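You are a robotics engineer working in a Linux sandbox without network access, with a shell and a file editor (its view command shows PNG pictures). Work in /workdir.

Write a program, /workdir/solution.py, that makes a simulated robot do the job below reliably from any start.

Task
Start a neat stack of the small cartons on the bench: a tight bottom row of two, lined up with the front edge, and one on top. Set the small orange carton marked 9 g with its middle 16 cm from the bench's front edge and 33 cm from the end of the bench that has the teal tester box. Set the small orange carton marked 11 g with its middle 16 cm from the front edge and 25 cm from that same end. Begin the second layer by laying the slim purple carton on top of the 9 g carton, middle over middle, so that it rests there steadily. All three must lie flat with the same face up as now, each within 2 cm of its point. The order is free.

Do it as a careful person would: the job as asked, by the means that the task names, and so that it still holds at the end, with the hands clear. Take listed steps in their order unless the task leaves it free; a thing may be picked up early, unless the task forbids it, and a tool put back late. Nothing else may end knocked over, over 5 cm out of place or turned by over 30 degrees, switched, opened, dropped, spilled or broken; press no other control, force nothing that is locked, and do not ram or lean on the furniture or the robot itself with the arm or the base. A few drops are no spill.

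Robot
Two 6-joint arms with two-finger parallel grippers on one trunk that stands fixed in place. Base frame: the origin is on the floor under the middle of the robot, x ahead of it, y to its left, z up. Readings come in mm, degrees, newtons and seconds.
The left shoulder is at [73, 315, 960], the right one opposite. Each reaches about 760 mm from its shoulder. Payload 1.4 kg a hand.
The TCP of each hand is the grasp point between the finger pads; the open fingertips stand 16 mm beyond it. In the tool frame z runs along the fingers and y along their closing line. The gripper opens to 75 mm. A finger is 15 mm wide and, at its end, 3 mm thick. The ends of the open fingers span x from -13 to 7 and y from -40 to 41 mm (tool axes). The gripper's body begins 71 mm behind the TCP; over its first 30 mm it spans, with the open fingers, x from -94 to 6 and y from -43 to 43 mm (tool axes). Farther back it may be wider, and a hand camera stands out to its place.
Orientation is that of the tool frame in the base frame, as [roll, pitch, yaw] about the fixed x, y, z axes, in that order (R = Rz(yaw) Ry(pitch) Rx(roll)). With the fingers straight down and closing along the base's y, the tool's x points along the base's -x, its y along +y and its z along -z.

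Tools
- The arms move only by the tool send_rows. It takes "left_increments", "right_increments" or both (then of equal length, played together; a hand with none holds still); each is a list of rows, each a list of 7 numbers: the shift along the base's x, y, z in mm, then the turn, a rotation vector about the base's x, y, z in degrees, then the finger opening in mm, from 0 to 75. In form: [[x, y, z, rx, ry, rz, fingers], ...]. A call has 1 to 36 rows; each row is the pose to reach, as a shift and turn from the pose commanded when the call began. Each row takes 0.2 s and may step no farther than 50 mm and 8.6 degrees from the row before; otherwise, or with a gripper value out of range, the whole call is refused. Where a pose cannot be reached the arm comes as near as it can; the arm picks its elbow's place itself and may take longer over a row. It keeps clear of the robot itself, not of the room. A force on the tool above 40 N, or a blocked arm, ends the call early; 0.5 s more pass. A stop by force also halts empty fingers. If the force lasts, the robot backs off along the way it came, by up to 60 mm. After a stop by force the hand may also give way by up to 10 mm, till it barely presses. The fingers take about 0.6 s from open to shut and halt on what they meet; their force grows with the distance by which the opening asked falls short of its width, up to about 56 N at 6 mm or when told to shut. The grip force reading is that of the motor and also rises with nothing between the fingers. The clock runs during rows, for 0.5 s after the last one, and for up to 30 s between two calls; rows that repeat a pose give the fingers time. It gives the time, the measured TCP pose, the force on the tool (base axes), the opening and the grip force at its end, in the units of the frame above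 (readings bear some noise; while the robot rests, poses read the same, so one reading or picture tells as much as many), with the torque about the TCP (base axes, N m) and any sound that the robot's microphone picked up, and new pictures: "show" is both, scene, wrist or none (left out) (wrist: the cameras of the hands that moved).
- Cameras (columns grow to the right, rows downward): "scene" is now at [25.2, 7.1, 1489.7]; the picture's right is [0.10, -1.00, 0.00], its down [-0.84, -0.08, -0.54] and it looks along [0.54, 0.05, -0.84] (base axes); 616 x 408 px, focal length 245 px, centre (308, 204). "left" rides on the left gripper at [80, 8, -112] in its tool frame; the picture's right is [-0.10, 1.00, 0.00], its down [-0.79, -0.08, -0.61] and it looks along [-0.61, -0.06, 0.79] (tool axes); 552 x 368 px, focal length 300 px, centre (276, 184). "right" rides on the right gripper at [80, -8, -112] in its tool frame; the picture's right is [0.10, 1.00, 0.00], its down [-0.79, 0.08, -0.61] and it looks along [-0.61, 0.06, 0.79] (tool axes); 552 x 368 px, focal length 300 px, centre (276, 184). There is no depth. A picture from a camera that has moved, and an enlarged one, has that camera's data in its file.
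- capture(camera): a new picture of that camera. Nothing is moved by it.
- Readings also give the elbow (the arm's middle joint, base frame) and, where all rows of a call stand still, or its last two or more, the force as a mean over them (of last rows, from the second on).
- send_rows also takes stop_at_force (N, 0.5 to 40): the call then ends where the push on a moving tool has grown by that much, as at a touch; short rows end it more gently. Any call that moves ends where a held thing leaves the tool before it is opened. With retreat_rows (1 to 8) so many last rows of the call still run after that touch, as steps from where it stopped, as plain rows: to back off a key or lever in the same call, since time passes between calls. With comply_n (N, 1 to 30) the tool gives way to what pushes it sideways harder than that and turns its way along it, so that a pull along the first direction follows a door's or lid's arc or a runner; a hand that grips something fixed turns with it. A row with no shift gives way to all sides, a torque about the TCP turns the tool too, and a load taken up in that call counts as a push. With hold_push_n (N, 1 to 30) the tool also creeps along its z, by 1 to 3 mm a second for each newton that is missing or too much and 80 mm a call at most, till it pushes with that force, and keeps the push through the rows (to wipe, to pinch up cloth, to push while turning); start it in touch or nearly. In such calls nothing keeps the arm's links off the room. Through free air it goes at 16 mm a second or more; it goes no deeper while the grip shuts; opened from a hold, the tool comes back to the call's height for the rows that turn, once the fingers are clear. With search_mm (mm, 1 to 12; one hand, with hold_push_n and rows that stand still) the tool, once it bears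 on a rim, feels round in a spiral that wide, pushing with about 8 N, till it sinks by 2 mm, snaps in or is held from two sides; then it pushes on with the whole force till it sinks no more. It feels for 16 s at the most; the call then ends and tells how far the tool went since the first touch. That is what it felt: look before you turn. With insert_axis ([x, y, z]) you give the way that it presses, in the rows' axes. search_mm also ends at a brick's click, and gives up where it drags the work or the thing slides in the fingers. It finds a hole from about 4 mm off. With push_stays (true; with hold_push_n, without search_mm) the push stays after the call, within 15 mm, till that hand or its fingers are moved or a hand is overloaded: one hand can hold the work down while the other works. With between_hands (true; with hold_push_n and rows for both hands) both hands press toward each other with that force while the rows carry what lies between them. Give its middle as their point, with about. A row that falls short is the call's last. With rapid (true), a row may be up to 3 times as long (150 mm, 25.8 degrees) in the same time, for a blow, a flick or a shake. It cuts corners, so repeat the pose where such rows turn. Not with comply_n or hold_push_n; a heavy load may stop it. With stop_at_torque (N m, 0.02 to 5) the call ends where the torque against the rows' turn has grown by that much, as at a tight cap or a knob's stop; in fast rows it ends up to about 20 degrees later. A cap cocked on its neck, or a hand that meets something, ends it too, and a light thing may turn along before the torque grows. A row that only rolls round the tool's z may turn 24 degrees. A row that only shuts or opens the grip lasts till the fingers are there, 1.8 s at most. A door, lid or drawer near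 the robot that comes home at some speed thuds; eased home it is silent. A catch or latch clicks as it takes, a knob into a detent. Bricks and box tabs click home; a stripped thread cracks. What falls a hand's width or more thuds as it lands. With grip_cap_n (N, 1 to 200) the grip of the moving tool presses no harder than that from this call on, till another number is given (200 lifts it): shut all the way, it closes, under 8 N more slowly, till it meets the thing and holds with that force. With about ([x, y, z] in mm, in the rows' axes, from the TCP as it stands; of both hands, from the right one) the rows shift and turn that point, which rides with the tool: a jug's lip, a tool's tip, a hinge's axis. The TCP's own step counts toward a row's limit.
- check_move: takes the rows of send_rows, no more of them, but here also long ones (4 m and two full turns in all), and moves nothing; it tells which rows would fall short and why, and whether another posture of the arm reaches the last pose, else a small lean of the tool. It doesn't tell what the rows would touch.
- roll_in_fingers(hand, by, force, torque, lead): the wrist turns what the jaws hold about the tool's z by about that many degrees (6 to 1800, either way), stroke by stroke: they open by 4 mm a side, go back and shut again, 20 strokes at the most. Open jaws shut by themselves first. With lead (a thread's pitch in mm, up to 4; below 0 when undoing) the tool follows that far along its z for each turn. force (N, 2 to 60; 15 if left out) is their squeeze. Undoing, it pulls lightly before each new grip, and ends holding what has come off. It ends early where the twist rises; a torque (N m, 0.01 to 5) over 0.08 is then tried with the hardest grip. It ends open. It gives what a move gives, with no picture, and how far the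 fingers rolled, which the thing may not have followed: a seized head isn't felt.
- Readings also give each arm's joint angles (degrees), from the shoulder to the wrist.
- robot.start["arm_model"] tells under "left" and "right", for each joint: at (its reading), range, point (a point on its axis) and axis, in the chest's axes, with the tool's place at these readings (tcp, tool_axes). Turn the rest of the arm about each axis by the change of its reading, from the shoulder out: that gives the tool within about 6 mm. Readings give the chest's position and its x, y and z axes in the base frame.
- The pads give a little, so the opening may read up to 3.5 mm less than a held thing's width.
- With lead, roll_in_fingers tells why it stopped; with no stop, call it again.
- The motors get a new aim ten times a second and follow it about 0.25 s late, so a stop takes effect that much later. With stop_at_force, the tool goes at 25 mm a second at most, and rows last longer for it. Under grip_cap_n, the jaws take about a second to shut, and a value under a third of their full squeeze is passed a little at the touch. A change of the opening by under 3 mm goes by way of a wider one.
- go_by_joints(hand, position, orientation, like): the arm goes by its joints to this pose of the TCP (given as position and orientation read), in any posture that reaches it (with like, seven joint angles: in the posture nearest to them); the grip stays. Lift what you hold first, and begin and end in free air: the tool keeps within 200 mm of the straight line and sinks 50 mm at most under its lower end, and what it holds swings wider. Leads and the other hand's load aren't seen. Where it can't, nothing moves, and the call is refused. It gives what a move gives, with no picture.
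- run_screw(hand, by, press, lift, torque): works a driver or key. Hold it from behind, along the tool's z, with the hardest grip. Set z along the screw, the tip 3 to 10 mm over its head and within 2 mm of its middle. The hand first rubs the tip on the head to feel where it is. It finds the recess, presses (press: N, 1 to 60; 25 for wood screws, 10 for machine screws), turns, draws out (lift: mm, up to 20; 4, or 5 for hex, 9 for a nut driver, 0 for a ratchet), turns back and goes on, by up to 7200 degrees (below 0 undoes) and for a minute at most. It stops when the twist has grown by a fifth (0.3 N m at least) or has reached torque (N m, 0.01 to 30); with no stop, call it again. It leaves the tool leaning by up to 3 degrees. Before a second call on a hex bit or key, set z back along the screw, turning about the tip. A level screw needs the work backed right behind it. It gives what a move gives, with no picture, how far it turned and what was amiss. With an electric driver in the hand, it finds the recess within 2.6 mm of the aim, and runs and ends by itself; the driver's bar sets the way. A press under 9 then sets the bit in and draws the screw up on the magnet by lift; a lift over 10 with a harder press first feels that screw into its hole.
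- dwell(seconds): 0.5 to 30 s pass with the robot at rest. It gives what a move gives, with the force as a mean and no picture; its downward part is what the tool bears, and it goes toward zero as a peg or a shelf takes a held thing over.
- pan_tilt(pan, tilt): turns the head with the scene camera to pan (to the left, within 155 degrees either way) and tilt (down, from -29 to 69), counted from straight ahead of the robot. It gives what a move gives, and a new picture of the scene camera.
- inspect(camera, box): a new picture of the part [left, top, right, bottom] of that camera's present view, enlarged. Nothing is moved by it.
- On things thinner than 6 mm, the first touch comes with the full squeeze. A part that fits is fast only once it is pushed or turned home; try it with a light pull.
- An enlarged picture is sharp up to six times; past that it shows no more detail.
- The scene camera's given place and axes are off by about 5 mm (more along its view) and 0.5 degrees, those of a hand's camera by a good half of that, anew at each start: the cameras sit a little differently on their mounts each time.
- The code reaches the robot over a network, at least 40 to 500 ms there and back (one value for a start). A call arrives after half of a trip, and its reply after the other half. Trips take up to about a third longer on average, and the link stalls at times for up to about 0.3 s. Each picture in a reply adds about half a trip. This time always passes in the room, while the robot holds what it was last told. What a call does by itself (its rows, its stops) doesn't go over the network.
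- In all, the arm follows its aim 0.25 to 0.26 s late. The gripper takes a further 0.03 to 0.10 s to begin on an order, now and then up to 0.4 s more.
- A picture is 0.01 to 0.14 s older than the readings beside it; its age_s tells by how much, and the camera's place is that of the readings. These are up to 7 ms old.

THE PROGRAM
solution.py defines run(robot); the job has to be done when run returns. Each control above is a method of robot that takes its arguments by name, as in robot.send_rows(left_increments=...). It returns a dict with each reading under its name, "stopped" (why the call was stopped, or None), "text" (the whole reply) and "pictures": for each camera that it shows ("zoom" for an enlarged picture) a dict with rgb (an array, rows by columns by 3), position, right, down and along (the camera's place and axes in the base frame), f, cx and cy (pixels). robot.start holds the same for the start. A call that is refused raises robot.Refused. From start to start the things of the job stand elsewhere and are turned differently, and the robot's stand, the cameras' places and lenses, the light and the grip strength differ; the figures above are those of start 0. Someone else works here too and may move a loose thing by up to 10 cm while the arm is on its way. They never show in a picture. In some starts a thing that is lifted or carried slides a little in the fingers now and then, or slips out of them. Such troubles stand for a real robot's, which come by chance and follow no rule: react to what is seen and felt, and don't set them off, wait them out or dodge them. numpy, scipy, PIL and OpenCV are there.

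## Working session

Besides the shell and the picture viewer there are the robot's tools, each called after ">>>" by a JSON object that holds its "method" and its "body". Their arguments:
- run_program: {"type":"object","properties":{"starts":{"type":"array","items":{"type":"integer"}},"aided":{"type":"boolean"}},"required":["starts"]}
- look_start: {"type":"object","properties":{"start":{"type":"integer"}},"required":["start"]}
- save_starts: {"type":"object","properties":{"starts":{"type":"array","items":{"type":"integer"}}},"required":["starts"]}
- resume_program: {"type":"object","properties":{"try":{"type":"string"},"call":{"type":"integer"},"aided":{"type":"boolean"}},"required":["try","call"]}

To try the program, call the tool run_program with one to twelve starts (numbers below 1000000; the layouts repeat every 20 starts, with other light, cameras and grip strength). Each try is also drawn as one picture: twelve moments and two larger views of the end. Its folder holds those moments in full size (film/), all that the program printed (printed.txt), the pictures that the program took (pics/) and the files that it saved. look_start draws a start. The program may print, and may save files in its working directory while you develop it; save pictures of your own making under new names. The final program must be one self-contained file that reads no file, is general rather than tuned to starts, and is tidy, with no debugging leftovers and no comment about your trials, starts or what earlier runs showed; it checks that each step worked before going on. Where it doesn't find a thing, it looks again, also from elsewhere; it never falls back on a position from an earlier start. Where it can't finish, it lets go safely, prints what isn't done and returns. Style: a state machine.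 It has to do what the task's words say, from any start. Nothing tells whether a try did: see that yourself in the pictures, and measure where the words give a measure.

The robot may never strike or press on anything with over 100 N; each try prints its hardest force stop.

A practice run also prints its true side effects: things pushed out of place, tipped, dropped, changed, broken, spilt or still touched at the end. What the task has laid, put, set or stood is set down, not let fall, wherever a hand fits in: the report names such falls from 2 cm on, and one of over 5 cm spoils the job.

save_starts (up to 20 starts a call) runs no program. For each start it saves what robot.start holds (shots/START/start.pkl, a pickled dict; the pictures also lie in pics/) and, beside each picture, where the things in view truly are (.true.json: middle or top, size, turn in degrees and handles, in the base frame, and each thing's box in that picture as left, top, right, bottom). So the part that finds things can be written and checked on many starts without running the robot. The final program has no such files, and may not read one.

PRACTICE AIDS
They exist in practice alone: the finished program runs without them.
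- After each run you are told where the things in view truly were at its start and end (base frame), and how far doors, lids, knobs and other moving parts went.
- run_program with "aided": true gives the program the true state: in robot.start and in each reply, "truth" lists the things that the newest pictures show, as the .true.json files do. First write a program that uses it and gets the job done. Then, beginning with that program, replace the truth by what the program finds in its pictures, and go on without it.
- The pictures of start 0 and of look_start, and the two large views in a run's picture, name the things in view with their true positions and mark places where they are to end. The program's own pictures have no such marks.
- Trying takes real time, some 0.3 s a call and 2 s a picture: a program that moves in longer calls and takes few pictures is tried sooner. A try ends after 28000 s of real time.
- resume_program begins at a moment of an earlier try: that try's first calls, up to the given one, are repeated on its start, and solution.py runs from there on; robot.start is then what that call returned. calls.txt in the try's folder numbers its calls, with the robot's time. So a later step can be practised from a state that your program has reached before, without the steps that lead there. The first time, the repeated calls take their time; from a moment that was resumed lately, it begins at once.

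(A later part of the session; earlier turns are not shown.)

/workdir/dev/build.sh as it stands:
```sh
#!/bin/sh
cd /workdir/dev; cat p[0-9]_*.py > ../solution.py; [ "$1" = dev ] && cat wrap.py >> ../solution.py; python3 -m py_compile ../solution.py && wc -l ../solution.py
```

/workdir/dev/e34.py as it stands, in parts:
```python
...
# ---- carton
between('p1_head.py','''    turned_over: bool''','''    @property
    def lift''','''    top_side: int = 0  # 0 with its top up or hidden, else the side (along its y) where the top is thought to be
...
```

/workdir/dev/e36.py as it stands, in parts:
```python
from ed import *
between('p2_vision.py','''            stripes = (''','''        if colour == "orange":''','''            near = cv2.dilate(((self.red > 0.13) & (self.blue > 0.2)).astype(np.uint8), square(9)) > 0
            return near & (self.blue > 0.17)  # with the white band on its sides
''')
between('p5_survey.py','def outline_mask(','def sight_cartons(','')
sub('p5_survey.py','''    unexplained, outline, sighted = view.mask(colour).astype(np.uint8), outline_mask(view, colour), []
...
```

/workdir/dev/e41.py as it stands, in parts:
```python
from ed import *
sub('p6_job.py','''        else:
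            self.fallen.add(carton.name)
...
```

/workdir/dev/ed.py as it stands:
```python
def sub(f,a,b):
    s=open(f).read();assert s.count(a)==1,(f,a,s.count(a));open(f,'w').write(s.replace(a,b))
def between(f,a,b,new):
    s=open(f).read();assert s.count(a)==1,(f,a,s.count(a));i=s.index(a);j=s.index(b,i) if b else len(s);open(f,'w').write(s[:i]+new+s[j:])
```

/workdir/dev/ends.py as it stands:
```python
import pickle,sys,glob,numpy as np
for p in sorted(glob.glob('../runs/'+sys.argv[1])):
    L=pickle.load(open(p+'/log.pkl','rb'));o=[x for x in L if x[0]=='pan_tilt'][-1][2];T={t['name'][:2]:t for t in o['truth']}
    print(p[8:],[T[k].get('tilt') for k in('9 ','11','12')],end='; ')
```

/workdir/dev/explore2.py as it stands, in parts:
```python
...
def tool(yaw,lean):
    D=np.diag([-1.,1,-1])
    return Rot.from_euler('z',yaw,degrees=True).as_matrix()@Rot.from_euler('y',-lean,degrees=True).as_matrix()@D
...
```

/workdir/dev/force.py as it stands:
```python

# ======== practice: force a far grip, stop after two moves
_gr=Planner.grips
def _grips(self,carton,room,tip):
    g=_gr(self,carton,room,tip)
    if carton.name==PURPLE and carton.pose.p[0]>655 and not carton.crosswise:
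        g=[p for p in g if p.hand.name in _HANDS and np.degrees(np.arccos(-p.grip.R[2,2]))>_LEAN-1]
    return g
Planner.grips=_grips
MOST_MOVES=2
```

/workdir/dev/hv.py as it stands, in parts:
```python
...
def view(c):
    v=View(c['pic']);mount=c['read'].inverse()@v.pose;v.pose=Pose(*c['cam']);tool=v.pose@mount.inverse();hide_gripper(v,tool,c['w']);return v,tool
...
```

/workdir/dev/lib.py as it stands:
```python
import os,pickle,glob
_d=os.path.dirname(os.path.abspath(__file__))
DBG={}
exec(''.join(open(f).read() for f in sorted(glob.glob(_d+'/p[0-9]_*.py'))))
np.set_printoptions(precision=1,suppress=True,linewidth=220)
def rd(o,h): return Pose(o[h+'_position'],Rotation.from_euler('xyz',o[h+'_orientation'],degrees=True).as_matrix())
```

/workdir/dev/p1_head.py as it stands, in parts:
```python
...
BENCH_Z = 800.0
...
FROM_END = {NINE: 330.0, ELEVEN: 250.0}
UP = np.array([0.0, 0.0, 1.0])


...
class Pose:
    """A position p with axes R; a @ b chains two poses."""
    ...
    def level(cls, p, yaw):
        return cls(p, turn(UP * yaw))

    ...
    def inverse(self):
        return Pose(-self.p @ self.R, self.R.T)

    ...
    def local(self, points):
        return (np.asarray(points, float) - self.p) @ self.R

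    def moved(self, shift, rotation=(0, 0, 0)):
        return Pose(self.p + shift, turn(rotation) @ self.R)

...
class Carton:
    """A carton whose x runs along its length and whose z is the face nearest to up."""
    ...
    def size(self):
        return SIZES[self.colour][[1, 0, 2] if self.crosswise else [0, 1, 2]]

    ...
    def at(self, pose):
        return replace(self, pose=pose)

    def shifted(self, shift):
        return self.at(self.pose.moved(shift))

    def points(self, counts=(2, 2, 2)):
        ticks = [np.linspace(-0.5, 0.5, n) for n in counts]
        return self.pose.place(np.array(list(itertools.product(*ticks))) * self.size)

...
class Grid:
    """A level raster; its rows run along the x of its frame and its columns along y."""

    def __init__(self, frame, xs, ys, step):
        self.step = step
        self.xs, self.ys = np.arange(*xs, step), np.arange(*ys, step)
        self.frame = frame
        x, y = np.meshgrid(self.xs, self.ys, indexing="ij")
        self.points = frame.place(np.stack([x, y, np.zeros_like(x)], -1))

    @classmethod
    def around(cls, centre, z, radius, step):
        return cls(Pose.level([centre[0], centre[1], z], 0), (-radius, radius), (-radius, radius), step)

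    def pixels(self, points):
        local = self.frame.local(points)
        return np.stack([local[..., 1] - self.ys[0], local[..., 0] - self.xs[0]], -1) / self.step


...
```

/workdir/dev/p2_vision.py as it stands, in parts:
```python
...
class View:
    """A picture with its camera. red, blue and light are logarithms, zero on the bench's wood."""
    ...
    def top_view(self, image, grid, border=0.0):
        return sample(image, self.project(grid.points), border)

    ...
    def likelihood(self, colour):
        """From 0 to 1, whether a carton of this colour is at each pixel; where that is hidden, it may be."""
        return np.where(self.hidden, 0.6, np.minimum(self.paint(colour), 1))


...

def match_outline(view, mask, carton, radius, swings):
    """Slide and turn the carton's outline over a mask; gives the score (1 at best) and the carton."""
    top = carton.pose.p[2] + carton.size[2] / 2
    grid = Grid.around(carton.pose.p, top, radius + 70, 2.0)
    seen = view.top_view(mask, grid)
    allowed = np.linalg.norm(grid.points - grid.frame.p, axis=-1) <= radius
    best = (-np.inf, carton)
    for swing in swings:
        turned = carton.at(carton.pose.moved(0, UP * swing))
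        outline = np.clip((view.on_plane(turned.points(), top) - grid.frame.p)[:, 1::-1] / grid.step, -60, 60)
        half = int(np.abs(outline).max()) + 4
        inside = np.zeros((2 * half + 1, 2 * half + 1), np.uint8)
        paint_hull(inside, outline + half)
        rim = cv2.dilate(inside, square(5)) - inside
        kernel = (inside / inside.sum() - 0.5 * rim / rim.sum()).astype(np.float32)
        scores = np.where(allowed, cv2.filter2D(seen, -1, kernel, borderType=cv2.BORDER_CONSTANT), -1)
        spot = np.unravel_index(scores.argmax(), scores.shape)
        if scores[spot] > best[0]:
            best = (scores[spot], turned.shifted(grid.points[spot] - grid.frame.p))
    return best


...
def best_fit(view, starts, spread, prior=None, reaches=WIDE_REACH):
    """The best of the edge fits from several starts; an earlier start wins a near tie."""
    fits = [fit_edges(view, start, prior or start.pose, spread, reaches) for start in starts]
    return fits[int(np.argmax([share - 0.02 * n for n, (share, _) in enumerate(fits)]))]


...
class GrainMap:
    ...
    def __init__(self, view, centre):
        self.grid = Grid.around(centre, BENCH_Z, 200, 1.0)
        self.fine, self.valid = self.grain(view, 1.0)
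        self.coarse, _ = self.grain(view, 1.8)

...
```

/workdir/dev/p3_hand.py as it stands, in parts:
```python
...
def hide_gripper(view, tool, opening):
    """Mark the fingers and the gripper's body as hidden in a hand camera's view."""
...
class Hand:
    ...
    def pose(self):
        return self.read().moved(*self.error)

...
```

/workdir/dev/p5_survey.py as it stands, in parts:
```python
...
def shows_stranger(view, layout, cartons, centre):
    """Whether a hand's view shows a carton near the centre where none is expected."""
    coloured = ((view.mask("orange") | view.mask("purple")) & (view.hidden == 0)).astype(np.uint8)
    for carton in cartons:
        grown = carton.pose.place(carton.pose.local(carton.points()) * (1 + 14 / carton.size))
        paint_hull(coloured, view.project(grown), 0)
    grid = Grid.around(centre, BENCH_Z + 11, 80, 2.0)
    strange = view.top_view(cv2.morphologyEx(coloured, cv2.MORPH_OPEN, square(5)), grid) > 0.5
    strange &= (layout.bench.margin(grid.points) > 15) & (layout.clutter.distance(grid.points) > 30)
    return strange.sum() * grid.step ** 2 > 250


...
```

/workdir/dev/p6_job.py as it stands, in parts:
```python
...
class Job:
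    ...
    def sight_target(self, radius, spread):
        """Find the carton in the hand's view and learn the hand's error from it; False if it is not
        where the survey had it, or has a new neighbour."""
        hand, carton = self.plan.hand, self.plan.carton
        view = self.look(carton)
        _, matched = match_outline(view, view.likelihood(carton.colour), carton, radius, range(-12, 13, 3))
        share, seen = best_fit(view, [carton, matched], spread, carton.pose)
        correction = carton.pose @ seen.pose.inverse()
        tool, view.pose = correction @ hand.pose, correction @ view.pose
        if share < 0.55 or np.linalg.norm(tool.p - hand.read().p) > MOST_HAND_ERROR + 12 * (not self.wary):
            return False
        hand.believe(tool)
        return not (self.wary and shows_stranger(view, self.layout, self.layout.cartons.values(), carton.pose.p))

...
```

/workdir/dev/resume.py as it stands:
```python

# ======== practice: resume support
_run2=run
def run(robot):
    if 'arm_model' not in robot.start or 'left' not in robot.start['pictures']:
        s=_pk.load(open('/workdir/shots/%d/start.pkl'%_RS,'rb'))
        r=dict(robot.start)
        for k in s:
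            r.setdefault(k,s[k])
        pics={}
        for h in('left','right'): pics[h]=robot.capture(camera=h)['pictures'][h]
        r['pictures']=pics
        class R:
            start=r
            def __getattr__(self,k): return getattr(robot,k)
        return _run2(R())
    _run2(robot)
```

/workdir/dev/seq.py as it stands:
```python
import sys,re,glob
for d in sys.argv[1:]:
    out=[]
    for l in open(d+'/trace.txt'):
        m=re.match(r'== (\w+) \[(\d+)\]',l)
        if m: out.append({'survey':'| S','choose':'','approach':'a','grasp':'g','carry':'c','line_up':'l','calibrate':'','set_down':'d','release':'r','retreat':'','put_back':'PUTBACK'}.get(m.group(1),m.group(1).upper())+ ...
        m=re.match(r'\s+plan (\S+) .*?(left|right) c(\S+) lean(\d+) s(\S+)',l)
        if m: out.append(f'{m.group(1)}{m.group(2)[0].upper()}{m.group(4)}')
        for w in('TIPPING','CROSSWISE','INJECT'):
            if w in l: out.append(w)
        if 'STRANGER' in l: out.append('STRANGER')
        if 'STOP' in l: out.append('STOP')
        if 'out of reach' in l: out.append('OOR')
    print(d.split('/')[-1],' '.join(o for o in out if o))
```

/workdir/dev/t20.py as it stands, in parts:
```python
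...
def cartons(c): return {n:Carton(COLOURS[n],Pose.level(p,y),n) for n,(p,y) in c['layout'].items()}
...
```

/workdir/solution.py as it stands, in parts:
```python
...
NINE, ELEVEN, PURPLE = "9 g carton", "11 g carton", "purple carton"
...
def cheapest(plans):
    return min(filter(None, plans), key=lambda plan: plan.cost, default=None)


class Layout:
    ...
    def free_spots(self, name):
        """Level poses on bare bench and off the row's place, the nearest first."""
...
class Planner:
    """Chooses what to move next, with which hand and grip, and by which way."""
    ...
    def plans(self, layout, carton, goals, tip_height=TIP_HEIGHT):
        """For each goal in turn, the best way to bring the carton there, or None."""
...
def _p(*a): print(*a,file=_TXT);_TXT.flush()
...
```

View /tmp/m.png

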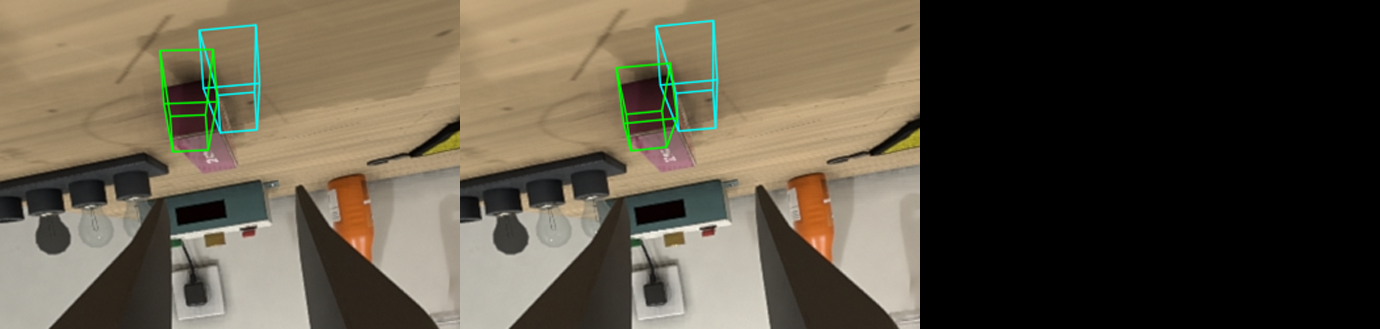

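```bash
cd /workdir/dev; cp p2_vision.py /tmp/p2_old.py; cat > e44.py <<'E'
from ed import *
between('p2_vision.py','''def match_outline(view''','''        half = int(np.abs(outline)''','''def match_outline(view, mask, carton, radius, swings, axes=np.eye(3)):
    """Turn the carton's outline and slide it over a mask, in the x-y plane of the given axes.

    Returns the score (1 at best) and the carton.
    """
    plane = Pose(carton.pose.p + UP * carton.size[2] / 2, axes)
    grid = Grid.around(plane, radius + 70, 2.0)
    seen, eye = view.top_view(mask, grid), plane.local(view.pose.p)
    allowed = np.linalg.norm(grid.points - plane.p, axis=-1) <= radius
    best = (-np.inf, carton)
    for swing in swings:
        turned = carton.at(carton.pose.moved(0, UP * swing))
        rays = plane.local(turned.points()) - eye
        outline = np.clip((eye + rays / np.maximum(-rays[:, 2:] / eye[2], 1e-3))[:, 1::-1] / grid.step, -60, 60)
''')
sub('p2_vision.py','turned.shifted(grid.points[spot] - grid.frame.p))','turned.shifted(grid.points[spot] - plane.p))')
between('p1_head.py','''    def around(cls''','''    def pixels(''','''    def around(cls, frame, radius, step):
        return cls(frame, (-radius, radius), (-radius, radius), step)

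''')
sub('p1_head.py','"""A level raster; its rows run','"""A flat raster; its rows run')
sub('p2_vision.py','Grid.around(centre, BENCH_Z, 200, 1.0)','Grid.around(Pose.level([*centre[:2], BENCH_Z], 0), 200, 1.0)')
sub('p5_survey.py','Grid.around(centre, BENCH_Z + 11, 80, 2.0)','Grid.around(Pose.level([*centre[:2], BENCH_Z + 11], 0), 80, 2.0)')
E
PYTHONPATH=. python3 e44.py; grep -n "Grid.around" p[0-9]_*.py | cut -c1-140; cat > t44.py <<'E'
from lib import *
import sys,multiprocessing as mp
cv2.setNumThreads(1)
def job(run):
    L=pickle.load(open(run+'/log.pkl','rb'));X=pickle.load(open(run+'/ctx.pkl','rb'));out=[];rd_={}
    for x in X:
        if x['state'] not in('approach','grasp'): continue
        rd_=dict(L[0][2])
        for c,k,o in L[1:x['n']+1]: rd_.update(o)
        h,pic=list(L[x['n']][2]['pictures'].items())[0];v=View(pic);mount=rd(rd_,h).inverse()@v.pose;v.pose=Pose(*x['cam']);tool=v.pose@mount.inverse()
        hide_gripper(v,tool,rd_[h+'_gripper_width']);c=Carton(x['colour'],Pose(*x['start']),x['name'])
        first=x['spread'][0]>10;rad=40 if first else 14;res=[]
        for axes in(np.eye(3),v.pose.R):
            _,m=match_outline(v,v.likelihood(c.colour),c,rad,range(-12,13,3),axes)
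            q,k=best_fit(v,[c,m],x['spread'],c.pose);t=c.pose@k.pose.inverse()@tool
            res.append((q,t,np.linalg.norm(t.p-rd(rd_,h).p)))
        out.append((run[8:],x['n'],x['colour'],first,np.degrees(np.arccos(-tool.R[2,2])),x['q'],res))
    return out
if __name__=='__main__':
    runs=sorted(r for p in sys.argv[1:] for r in glob.glob('../runs/'+p))
    with mp.Pool(2) as pool:R=sum(pool.map(job,runs,1),[])
    print(len(R))
    for r in R:
        a,b=r[6];d=np.linalg.norm(a[1].p-b[1].p)
        if abs(a[0]-b[0])>0.12 or (d>2.5 and max(a[0],b[0])>.55): print(*r[:4],'lean %.0f logged %.2f level %.2f e%.0f facing %.2f e%.0f d%.1f'%(r[4],r[5],a[0],a[2],b[0],b[2],d))
    E=np.array([r[6][1][2] for r in R if r[6][1][0]>.8]);print(np.percentile(E,[50,90,99,100]))
E
export OMP_NUM_THREADS=1 OPENBLAS_NUM_THREADS=1; time python3 t44.py '009_*' '010_*' '014_*' '016_*' '019_*' '020_*'
```

```text
p2_vision.py:165:    grid = Grid.around(plane, radius + 70, 2.0)
p2_vision.py:293:        self.grid = Grid.around(Pose.level([*centre[:2], BENCH_Z], 0), 200, 1.0)
p5_survey.py:140:    grid = Grid.around(Pose.level([*centre[:2], BENCH_Z + 11], 0), 80, 2.0)
550
010_start50 36 orange True lean 20 logged 0.28 level 0.28 e47 facing 0.88 e54 d12.1
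014_start84 68 purple True lean 30 logged 0.94 level 0.94 e27 facing 0.60 e11 d19.0
014_start86 40 orange True lean 25 logged 0.05 level 0.05 e42 facing 0.21 e50 d9.1
014_start89 9 orange True lean 20 logged 0.86 level 0.86 e21 facing 0.58 e22 d34.1
016_start96 77 purple False lean 40 logged 0.80 level 0.72 e22 facing 0.69 e18 d7.1
020_start1008 11 purple True lean 56 logged 0.31 level 0.31 e14 facing 0.79 e20 d11.4
020_start1008 20 purple True lean 56 logged 0.34 level 0.34 e21 facing 0.78 e20 d10.1
[10.  16.3 22.2 53.6]
real	1m17.822s
user	2m3.002s
sys	0m25.872s
```

```bash
cd /workdir/dev; cat > e45.py <<'E'
from ed import *
sub('p6_job.py','''        _, matched = match_outline(view, view.likelihood(carton.colour), carton, radius, range(-12, 13, 3))
        share, seen = best_fit(view, [carton, matched], spread, carton.pose)
''','''        starts = [match_outline(view, view.likelihood(carton.colour), carton, radius, range(-12, 13, 3), axes)[1]
                  for axes in (LEVEL, view.pose.R)]
        share, seen = best_fit(view, [carton, *starts], spread, carton.pose)
''')
sub('p2_vision.py','axes=np.eye(3)):','axes=LEVEL):')
sub('p1_head.py','''UP = np.array([0.0, 0.0, 1.0])
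''','''UP, LEVEL = np.array([0.0, 0.0, 1.0]), np.eye(3)
''')
E
PYTHONPATH=. python3 e45.py; ./build.sh dev; printf "_RS=1008;_HANDS=['left'];_LEAN=50\n" >> ../solution.py; cat force.py resume.py >> ../solution.py
```

```text
1580 ../solution.py
```

>>> {"method": "resume_program", "body": {"try": "runs/017_start1008", "call": 315, "aided": true}}

```text
start 1008: the program ran to its end; ended at 732 s after 67 calls; force stops 0; side effects: none; picture: runs/021_start1008/film.png
truly, at the start (base frame, mm): 9 g roller box middle [512.0, 162.0, 811.0], turned 180.0 degrees; bench top top [750.0, 550.0, 800.0], turned 180.0 degrees; 11 g roller box middle [472.0, -103.0, 811.0], turned 180.0 degrees; 12 mm spark plug box middle [658.0, -81.0, 811.0], turned 180.0 degrees; plugs drawer middle [543.0, 550.0, 679.0], slid to 0.0 (shut 0.0, open 330.0); sundries drawer middle [543.0, 68.0, 679.0], slid to 0.0 (shut 0.0, open 330.0)
truly, at the end (base frame, mm): 9 g roller box middle [508.0, 77.0, 811.0], turned 90.0 degrees; bench top top [750.0, 550.0, 800.0], turned 180.0 degrees; 11 g roller box middle [508.0, -2.0, 811.0], turned -90.0 degrees; 12 mm spark plug box middle [626.0, -46.0, 811.0], turned -180.0 degrees
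truly, parts that move: plugs drawer slides from 0 (shut) to 330 (open) mm: 0 at the start, 0 to 0 on the way, 0 at the end; sundries drawer slides from 0 (shut) to 330 (open) mm: 0 at the start, 0 to 0 on the way, 0 at the end; tester power switch turns from -12 (shut) to 12 (open) degrees: -12 at the start, -12 to -12 on the way, -12 at the end; test button slides from 0 (shut) to 4 (open) mm: -0 at the start, -0 to -0 on the way, -0 at the end
Not done: the purple carton is not set in its place.
```

```bash
cd /workdir/dev; R=$(ls -d ../runs/*_start1008 | tail -1); python3 seq.py $R; awk '/== choose/{n++} n==1' $R/trace.txt | grep -v "^        miss" | cut -c1-190 | head -40
```

```text
021_start1008 | S0 | S4 purpleL55 a g c l d r | S32 11R30 a g c l d r | S60
== choose [8]
    plan purple carton left c11.5 lean55 s-27 o49.0 h24 stop[0. 0.] bend[0. 0.] goal[621.3 -38.  811.5] 0
== approach [9]
    [10] t638.2 l n22 d[ 437.7 -519.3 -128.6   17.1  -52.6  -32.1   49. ] -> p[607.6 -22.4 881.5] F[-6.6  4.5  0.7] w48.8 g0.1  
      [11] fit purple q0.82 d[  9.5 -17.6  19.6  -4.   -4.6   2.5] at[688.8 -41.6 831.1] yaw-0.7 tilt6.1 TRUE [680.0, -28.0, 811.0] 177.0 0
    [12] t640.3 l n4 d[ -0.7 -17.   -6.2  -3.4  -3.9   2.9  49. ] -> p[610.2 -37.9 878.1] F[-1.   1.7  1.5] w48.8 g0.0  
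      [13] fit purple q0.98 d[-4.2 -2.3  1.6 -1.3  0.4 -1.3] at[675.1 -26.4 813.1] yaw-4.6 tilt1.4 TRUE [680.0, -28.0, 811.0] 177.0 0
== grasp [13]
    [14] t643.8 l n5 d[ 39.3  -2.4 -27.   -2.2  -1.   -1.8  49. ] -> p[647.6 -42.4 848.5] F[-7.3  4.8  0.9] w48.8 g0.0  
      [15] fit purple q0.99 d[ 6.   6.3  0.5 -0.   2.2  5.3] at[685.3 -17.7 812. ] yaw2.0 tilt2.2 TRUE [680.0, -28.0, 811.0] 177.0 0
    [16] t645.9 l n4 d[ 5.7  7.8 -1.1  0.1  3.4  5.9 49. ] -> p[651.9 -35.  842.4] F[-10.6   7.6  -0.5] w48.8 g0.1  
      [17] fit purple q0.98 d[ 3.  -0.5 -2.8  0.4  1.6  1.6] at[682.2 -24.5 808.7] yaw-1.7 tilt1.6 TRUE [680.0, -28.0, 811.0] 177.0 0
    [18] t648.6 l n2 d[ 0.  0.  0. -0.  0. -0.  0.] -> p[655.8 -35.6 848.5] F[ 8.1 -6.2  2.6] w21.9 g25.0  
    error [-11.4  15.6 -14.2   5.2   0.2  -7.8] held [679.3 -23.1 811.5] yaw -4.7 tilt 0.7
    TRUE [683.0, -25.0, 812.0] -179.0 2
== carry [18]
    [19] t650.1 l n4 d[ 2.9 -8.4 46.6 -0.9 -2.4  0.9  0. ] -> p[653.4 -36.8 874.4] F[-8.5  8.3 -2.1] w21.9 g24.3  
      [20] fit purple q0.69 d[-2.6 -2.1  9.7 -0.3 -4.3  0. ] at[674.4 -25.6 847.1] yaw-3.5 tilt4.4 TRUE [680.0, -21.0, 841.0] -177.0 2
    [21] t654.8 l n17 d[-53.5 -14.3 -11.5  -0.4   5.1   3.1   0. ] -> p[601.6 -53.  862.9] F[ 12.4 -10.   -1.1] w21.9 g24.7  
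== line_up [21]
      [22] fit purple q0.77 d[-2.2  2.3 -6.1  0.   0.2 -0. ] at[619.4 -37.6 826.9] yaw-0.2 tilt0.5 TRUE [630.0, -36.0, 824.0] -174.0 4
      grain 0.77 d[10.3  3.3 -0.9  0.8  3.2  6.2]
    [23] t658.9 l n12 d[-13.   -3.8 -27.7   1.   -2.1  -6.6   0. ] -> p[592.2 -58.6 859.1] F[-0.5  0.1  2.2] w21.9 g24.8  
== set_down [23]
      [24] fit purple q0.86 d[ 0.4 -0.4  1.3  0.   0.3 -0. ] at[620.9 -40.5 823.7] yaw-0.3 tilt0.4 TRUE [625.0, -46.0, 824.0] 180.0 2
      grain 0.00 d[15.3 -0.6 -4.1  2.4 -5.5  5.1]
    [25] t660.5 l n2 d[ 0.   0.8 10.6 -0.4 -1.4  0.6  0. ] -> p[589.1 -55.5 852.6] F[ 3.3 -2.4 -0.1] w21.9 g24.7  
    [26] t661.6 l n2 d[ 0.7 -0.4  3.9 -0.4 -0.4  0.2  0. ] -> p[589.8 -56.1 852.5] F[ 2.5 -0.9 -0.6] w21.9 g24.3  
    [27] t663.5 l n2 d[ -1.8   2.1 -24.    1.    1.1  -0.    0. ] -> p[590.2 -55.8 846.5] F[-1.7  2.2  3.8] w21.9 g24.5  
    [28] t664.9 l n3 d[ 0.1 -1.  -6.8 -0.2  0.  -0.   0. ] -> p[591.7 -57.5 846.6] F[-5.4  4.8  2.9] w21.9 g24.6  
      [29] fit purple q0.75 d[ 1.  -0.2 -0.3 -0.  -0.   0. ] at[621.8 -39.3 811.3] yaw0.1 tilt0.7 TRUE [625.0, -46.0, 812.0] -180.0 2
      grain 0.00 d[0. 0. 0. 0. 0. 0.]
    error [ -1.1  18.9 -15.2   5.8   3.7  -1.7] held [621.8 -39.3 811.3] yaw 0.1 tilt 0.7
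    TRUE [625.0, -46.0, 812.0] -180.0 2
== release [29]
    [30] t666.4 l n2 d[ 0.7 -0.6  5.2 -0.2 -0.3  0.   0. ] -> p[591.7 -57.6 847. ] F[-5.6  5.   2.2] w21.9 g24.9  
    [31] t667.8 l n2 d[ 0.  0.  0. -0.  0. -0. 37.] -> p[591.8 -57.8 845.9] F[-3.1  3.1  0.8] w37.1 g0.1  
== retreat [31]
    [32] t670.2 l n8 d[-37.1   0.3  85.3  -0.4  -0.7   0.3  37. ] -> p[556.  -57.8 915.5] F[ 5.7 -4.9  0.6] w37.1 g0.0  
== survey [32]
```

```bash
cd /workdir/dev; cat > force2.py <<'E'

# ======== practice: force a crosswise move first
_nm=Planner.next_move;_DONE=[]
def _next(self,layout,wanted):
    if len(_DONE)<2:
        name=(ELEVEN,NINE)[len(_DONE)];_DONE.append(1)
        c=layout.cartons[name];q=Pose.level(np.zeros(3),90);held=replace(c,pose=c.pose@q,crosswise=True)
        for sw in(0,90):
            p=cheapest(self.plans(layout,held,[s@q@Pose.level(np.zeros(3),sw) for s in layout.free_spots(name)[:4]]))
            if p: return p
        _p('no crosswise plan')
    return _nm(self,layout,wanted)
Planner.next_move=_next
E
./build.sh dev; cat force2.py >> ../solution.py
```

```text
1580 ../solution.py
```

>>> {"method": "run_program", "body": {"starts": [105,111,118], "aided": true}}

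```text
start 105: the program ran to its end; ended at 220 s after 123 calls; force stops 0; side effects: none; picture: runs/022_start105/film.png
truly, at the start (base frame, mm): 9 g roller box middle [456.0, 215.0, 811.0], turned 180.0 degrees; bench top top [700.0, 500.0, 800.0], turned 180.0 degrees; 11 g roller box middle [474.0, -150.0, 811.0], turned 180.0 degrees; 12 mm spark plug box middle [567.0, -58.0, 811.0], turned 180.0 degrees; sundries drawer middle [493.0, 18.0, 679.0], slid to 0.0 (shut 0.0, open 330.0); plugs drawer middle [493.0, 500.0, 679.0], slid to 0.0 (shut 0.0, open 330.0); indicator bulb middle [700.0, -106.0, 832.0], turned 180.0 degrees; indicator bulb middle [700.0, -71.0, 832.0], turned 180.0 degrees; bulb rack middle [700.0, -124.0, 812.0], turned 180.0 degrees
truly, at the end (base frame, mm): 9 g roller box middle [458.0, 31.0, 811.0], turned 90.0 degrees; bench top top [700.0, 500.0, 800.0], turned 180.0 degrees; 11 g roller box middle [458.0, -47.0, 811.0], turned -91.0 degrees; 12 mm spark plug box middle [458.0, 30.0, 833.0], turned -90.0 degrees
truly, parts that move: sundries drawer slides from 0 (shut) to 330 (open) mm: 0 at the start, 0 to 0 on the way, 0 at the end; plugs drawer slides from 0 (shut) to 330 (open) mm: 0 at the start, 0 to 0 on the way, 0 at the end; tester power switch turns from -12 (shut) to 12 (open) degrees: -12 at the start, -12 to -12 on the way, -12 at the end; test button slides from 0 (shut) to 4 (open) mm: -0 at the start, -0 to -0 on the way, -0 at the end
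The 11 g carton could not be gripped where it was seen; looking again.
The 9 g carton could not be gripped where it was seen; looking again.
Done: the three cartons are stacked.

start 111: the program ran to its end; ended at 215 s after 128 calls; force stops 0; side effects: none; picture: runs/022_start111/film.png
truly, at the start (base frame, mm): 9 g roller box middle [435.0, 212.0, 811.0], turned 180.0 degrees; bench top top [700.0, 450.0, 800.0], turned 180.0 degrees; 11 g roller box middle [448.0, -190.0, 811.0], turned 180.0 degrees; 12 mm spark plug box middle [556.0, -99.0, 811.0], turned 180.0 degrees; plugs drawer middle [493.0, 450.0, 679.0], slid to 0.0 (shut 0.0, open 330.0); sundries drawer middle [493.0, -32.0, 679.0], slid to 0.0 (shut 0.0, open 330.0)
truly, at the end (base frame, mm): 9 g roller box middle [458.0, -22.0, 811.0], turned 89.0 degrees; bench top top [700.0, 450.0, 800.0], turned 180.0 degrees; 11 g roller box middle [458.0, -101.0, 811.0], turned -90.0 degrees; 12 mm spark plug box middle [458.0, -23.0, 833.0], turned -90.0 degrees
truly, parts that move: plugs drawer slides from 0 (shut) to 330 (open) mm: 0 at the start, 0 to 0 on the way, 0 at the end; sundries drawer slides from 0 (shut) to 330 (open) mm: 0 at the start, 0 to 0 on the way, 0 at the end; tester power switch turns from -12 (shut) to 12 (open) degrees: -12 at the start, -12 to -12 on the way, -12 at the end; test button slides from 0 (shut) to 4 (open) mm: -0 at the start, -0 to -0 on the way, -0 at the end
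The 9 g carton could not be gripped where it was seen; looking again.
Done: the three cartons are stacked.

start 118: the program ran to its end; ended at 264 s after 161 calls; force stops 0; side effects: none; picture: runs/022_start118/film.png
truly, at the start (base frame, mm): 9 g roller box middle [374.0, 161.0, 811.0], turned 180.0 degrees; bench top top [650.0, 450.0, 800.0], turned 180.0 degrees; 11 g roller box middle [355.0, -170.0, 811.0], turned 180.0 degrees; 12 mm spark plug box middle [509.0, -104.0, 811.0], turned 180.0 degrees; sundries drawer middle [443.0, -32.0, 679.0], slid to 0.0 (shut 0.0, open 330.0); indicator bulb middle [650.0, -148.0, 832.0], turned 180.0 degrees; blackened bulb middle [650.0, -183.0, 832.0], turned 180.0 degrees; indicator bulb middle [650.0, -113.0, 832.0], turned 180.0 degrees; bulb rack middle [650.0, -167.0, 812.0], turned 180.0 degrees; microfibre cloth middle [690.0, 189.0, 805.0]
truly, at the end (base frame, mm): 9 g roller box middle [408.0, -24.0, 811.0], turned 90.0 degrees; bench top top [650.0, 450.0, 800.0], turned 180.0 degrees; 11 g roller box middle [407.0, -102.0, 811.0], turned -90.0 degrees; 12 mm spark plug box middle [406.0, -25.0, 833.0], turned -90.0 degrees; plugs drawer middle [443.0, 450.0, 679.0], slid to 0.0 (shut 0.0, open 330.0)
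truly, parts that move: sundries drawer slides from 0 (shut) to 330 (open) mm: 0 at the start, 0 to 0 on the way, 0 at the end; plugs drawer slides from 0 (shut) to 330 (open) mm: 0 at the start, 0 to 0 on the way, 0 at the end
The 11 g carton slipped out of the fingers.
Done: the three cartons are stacked.
```

```bash
cd /workdir/dev; R=$(ls -d ../runs/022_*); python3 seq.py $R; grep -c "no crosswise" ../runs/022_*/trace.txt
```

```text
022_start105 | S0 | S6 11R20 CROSSWISE a g ABORT | S22 9L20 CROSSWISE a ABORT | S33 11R20 a g c l d r | S62 9L20 a g c l d r | S89 purpleR30 a g c l d r | S118
022_start111 | S0 11R20 CROSSWISE a g c l d r | S30 9L20 CROSSWISE a ABORT | S39 11R20 a g c l d r | S66 9L25 a g c l d r | S95 purpleR25 a g c l d r | S123
022_start118 | S0 11R20 CROSSWISE a g c l d r | S28 9L20 CROSSWISE a g c l d r | S53 11R20 a g c STOP r | S71 11R20 a g c l d r | S97 9L20 a g c l d r | S124 purpleR20 a g c l d r | S156
../runs/022_start105/trace.txt:0
../runs/022_start111/trace.txt:0
../runs/022_start118/trace.txt:0
```

```bash
cd /workdir/dev; for s in 105 111; do grep -B14 "== abort" ../runs/022_start$s/trace.txt | grep "fit\|== \|STOP\|STRANGER\|miss" | cut -c1-170; echo; done; python3 ends.py '022_*'
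```

```text
        miss [ 0.2  0.1  2.  -0.  -0.2 -0.2]
      [15] fit orange q0.84 d[ 1.5 -0.3  0.3  1.   1.5  0.4] at[ 490.3 -149.8  811.3] yaw90.1 tilt1.8 TRUE [474.0, -150.0, 811.0] 180.0 0
== grasp [15]
        miss [-2.9 -4.  20.2 -0.3 -0.7 -0.5]
      [17] fit orange q0.85 d[-0.9  3.  -0.  -0.6  0.3  0.2] at[ 488.  -146.5  811. ] yaw89.9 tilt0.7 TRUE [474.0, -150.0, 811.0] 180.0 0
        miss [-1.2 -4.3 19.8  0.2 -0.1 -0.7]
      [19] fit orange q0.82 d[ 0.6  2.1  0.3 -0.2 -0.2 -0.7] at[ 489.4 -147.4  811.3] yaw89.1 tilt0.3 TRUE [475.0, -148.0, 811.0] 179.0 0
        miss [-1.8 -6.3 19.4 -1.  -0.3 -0.9]
      [21] fit orange q0.85 d[ 0.4  0.1 -0.5  0.2 -0.1 -0.2] at[ 489.2 -149.4  810.5] yaw89.6 tilt0.2 TRUE [475.0, -148.0, 811.0] 179.0 0
== abort [21]
      [27] fit orange q1.00 d[-0. -0.  0.  0.  0.  0.] at[ 489.4 -146.4  811. ] yaw-1.5 tilt0.0
== choose [27]
== approach [28]
        miss [ 1.   0.5  1.9 -0.2 -0.4 -0.1]
      [30] fit orange q0.88 d[-21.6  -1.3   0.6  -0.   -0.6   1.7] at[452.7 214.9 811.6] yaw91.2 tilt0.6 TRUE [456.0, 215.0, 811.0] 180.0 0
        miss [-0.3  0.4  0.8  0.1 -0.3 -0.1]
      [32] fit orange q0.05 d[-3.7  1.5  2.3  0.8  0.5 -1.5] at[470.5 217.6 813.3] yaw88.0 tilt0.9 TRUE [415.0, 289.0, 811.0] 180.0 0
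== abort [32]

        miss [ 2.  -0.3 -2.1  0.3  0.2 -0. ]
      [33] fit purple q0.98 d[ 0.  0.  0.  0. -0.  0.] at[ 556.8 -100.9  811.5] yaw0.3 tilt0.0
      [34] fit orange q0.98 d[ 0.  0.  0.  0. -0.  0.] at[ 459.8 -204.2  811. ] yaw0.5 tilt0.0
      [35] fit orange q0.97 d[ 0.  0. -0. -0. -0. -0.] at[434.3 211.6 811. ] yaw-0.2 tilt0.0
== choose [35]
== approach [36]
        miss [ 1.1 -0.7  2.1 -0.2 -0.3 -0. ]
      [38] fit orange q0.35 d[41.4 15.3 -0.8 -0.9  2.8  4.5] at[475.8 227.  810.2] yaw94.3 tilt3.0 TRUE [472.0, 259.0, 811.0] -175.0 0
== abort [38]

022_start105 [0, 0, 0]; 022_start111 [0, 0, 0]; 022_start118 [0, 0, 0]; 
```

```bash
cd /workdir/dev; ./build.sh; cd ..; awk 'length>120' solution.py; grep -n "truth\|open(\|pickle\|_LOG\|INJECT\|practice" solution.py; diff dev/final_v1.py solution.py | grep '^>' | cut -c1-125; md5sum solution.py; cp solution.py dev/final_v2.py
```

```text
1525 ../solution.py
> UP, LEVEL = np.array([0.0, 0.0, 1.0]), np.eye(3)
>     """A flat raster; its rows run along the x of its frame and its columns along y."""
>     def around(cls, frame, radius, step):
>         return cls(frame, (-radius, radius), (-radius, radius), step)
> def match_outline(view, mask, carton, radius, swings, axes=LEVEL):
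>     """Turn the carton's outline and slide it over a mask, in the x-y plane of the given axes.
> 
>     Returns the score (1 at best) and the carton.
>     """
>     plane = Pose(carton.pose.p + UP * carton.size[2] / 2, axes)
>     grid = Grid.around(plane, radius + 70, 2.0)
>     seen, eye = view.top_view(mask, grid), plane.local(view.pose.p)
>     allowed = np.linalg.norm(grid.points - plane.p, axis=-1) <= radius
>         rays = plane.local(turned.points()) - eye
>         outline = np.clip((eye + rays / np.maximum(-rays[:, 2:] / eye[2], 1e-3))[:, 1::-1] / grid.step, -60, 60)
>             best = (scores[spot], turned.shifted(grid.points[spot] - plane.p))
>         self.grid = Grid.around(Pose.level([*centre[:2], BENCH_Z], 0), 200, 1.0)
> SHALLOW_TIP_HEIGHT = 13.0  # leaves room under the hand, to lean it for a far carton or to tip a carton over
>                  for from_front in (80, 160, 225, 275) for from_end in range(90, 640, 60)]
>         for lean, shift, flip, hand in itertools.product((0, 8, *range(15, 56, 5)), shifts, (0, 180), self.hands):
>         """Set a carton down on a free spot such that next_plan finds a move from there on.
> 
>         If the usual grip cannot do that, the carton is taken by its ends, or with a shallow grip.
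>         """
>         for swing, tip_height in ((0, TIP_HEIGHT), (90, TIP_HEIGHT), (0, SHALLOW_TIP_HEIGHT)):
>             for spot, plan in zip(spots, self.plans(layout, held, [spot @ quarter for spot in spots], tip_height)):
>         return cheapest(self.plans(layout, carton, goals, SHALLOW_TIP_HEIGHT))
>             for name in (NINE, ELEVEN):
>                 then = then.after(name, layout.goal(name) if name in row else layout.cartons[name].pose)
>         def fetch_top(then):
>             return self.plan_aside(then, PURPLE, on_top)
> 
>             return fetch_top(layout) or plan
>             plan = plan or self.plan_aside(layout, name, direct if row or name == PURPLE else fetch_top)
>     grid = Grid.around(Pose.level([*centre[:2], BENCH_Z + 11], 0), 80, 2.0)
>         starts = [match_outline(view, view.likelihood(carton.colour), carton, radius, range(-12, 13, 3), axes)[1]
>                   for axes in (LEVEL, view.pose.R)]
>         share, seen = best_fit(view, [carton, *starts], spread, carton.pose)
92d4591c0ba268e75bb7d84dc4310819  solution.py
```

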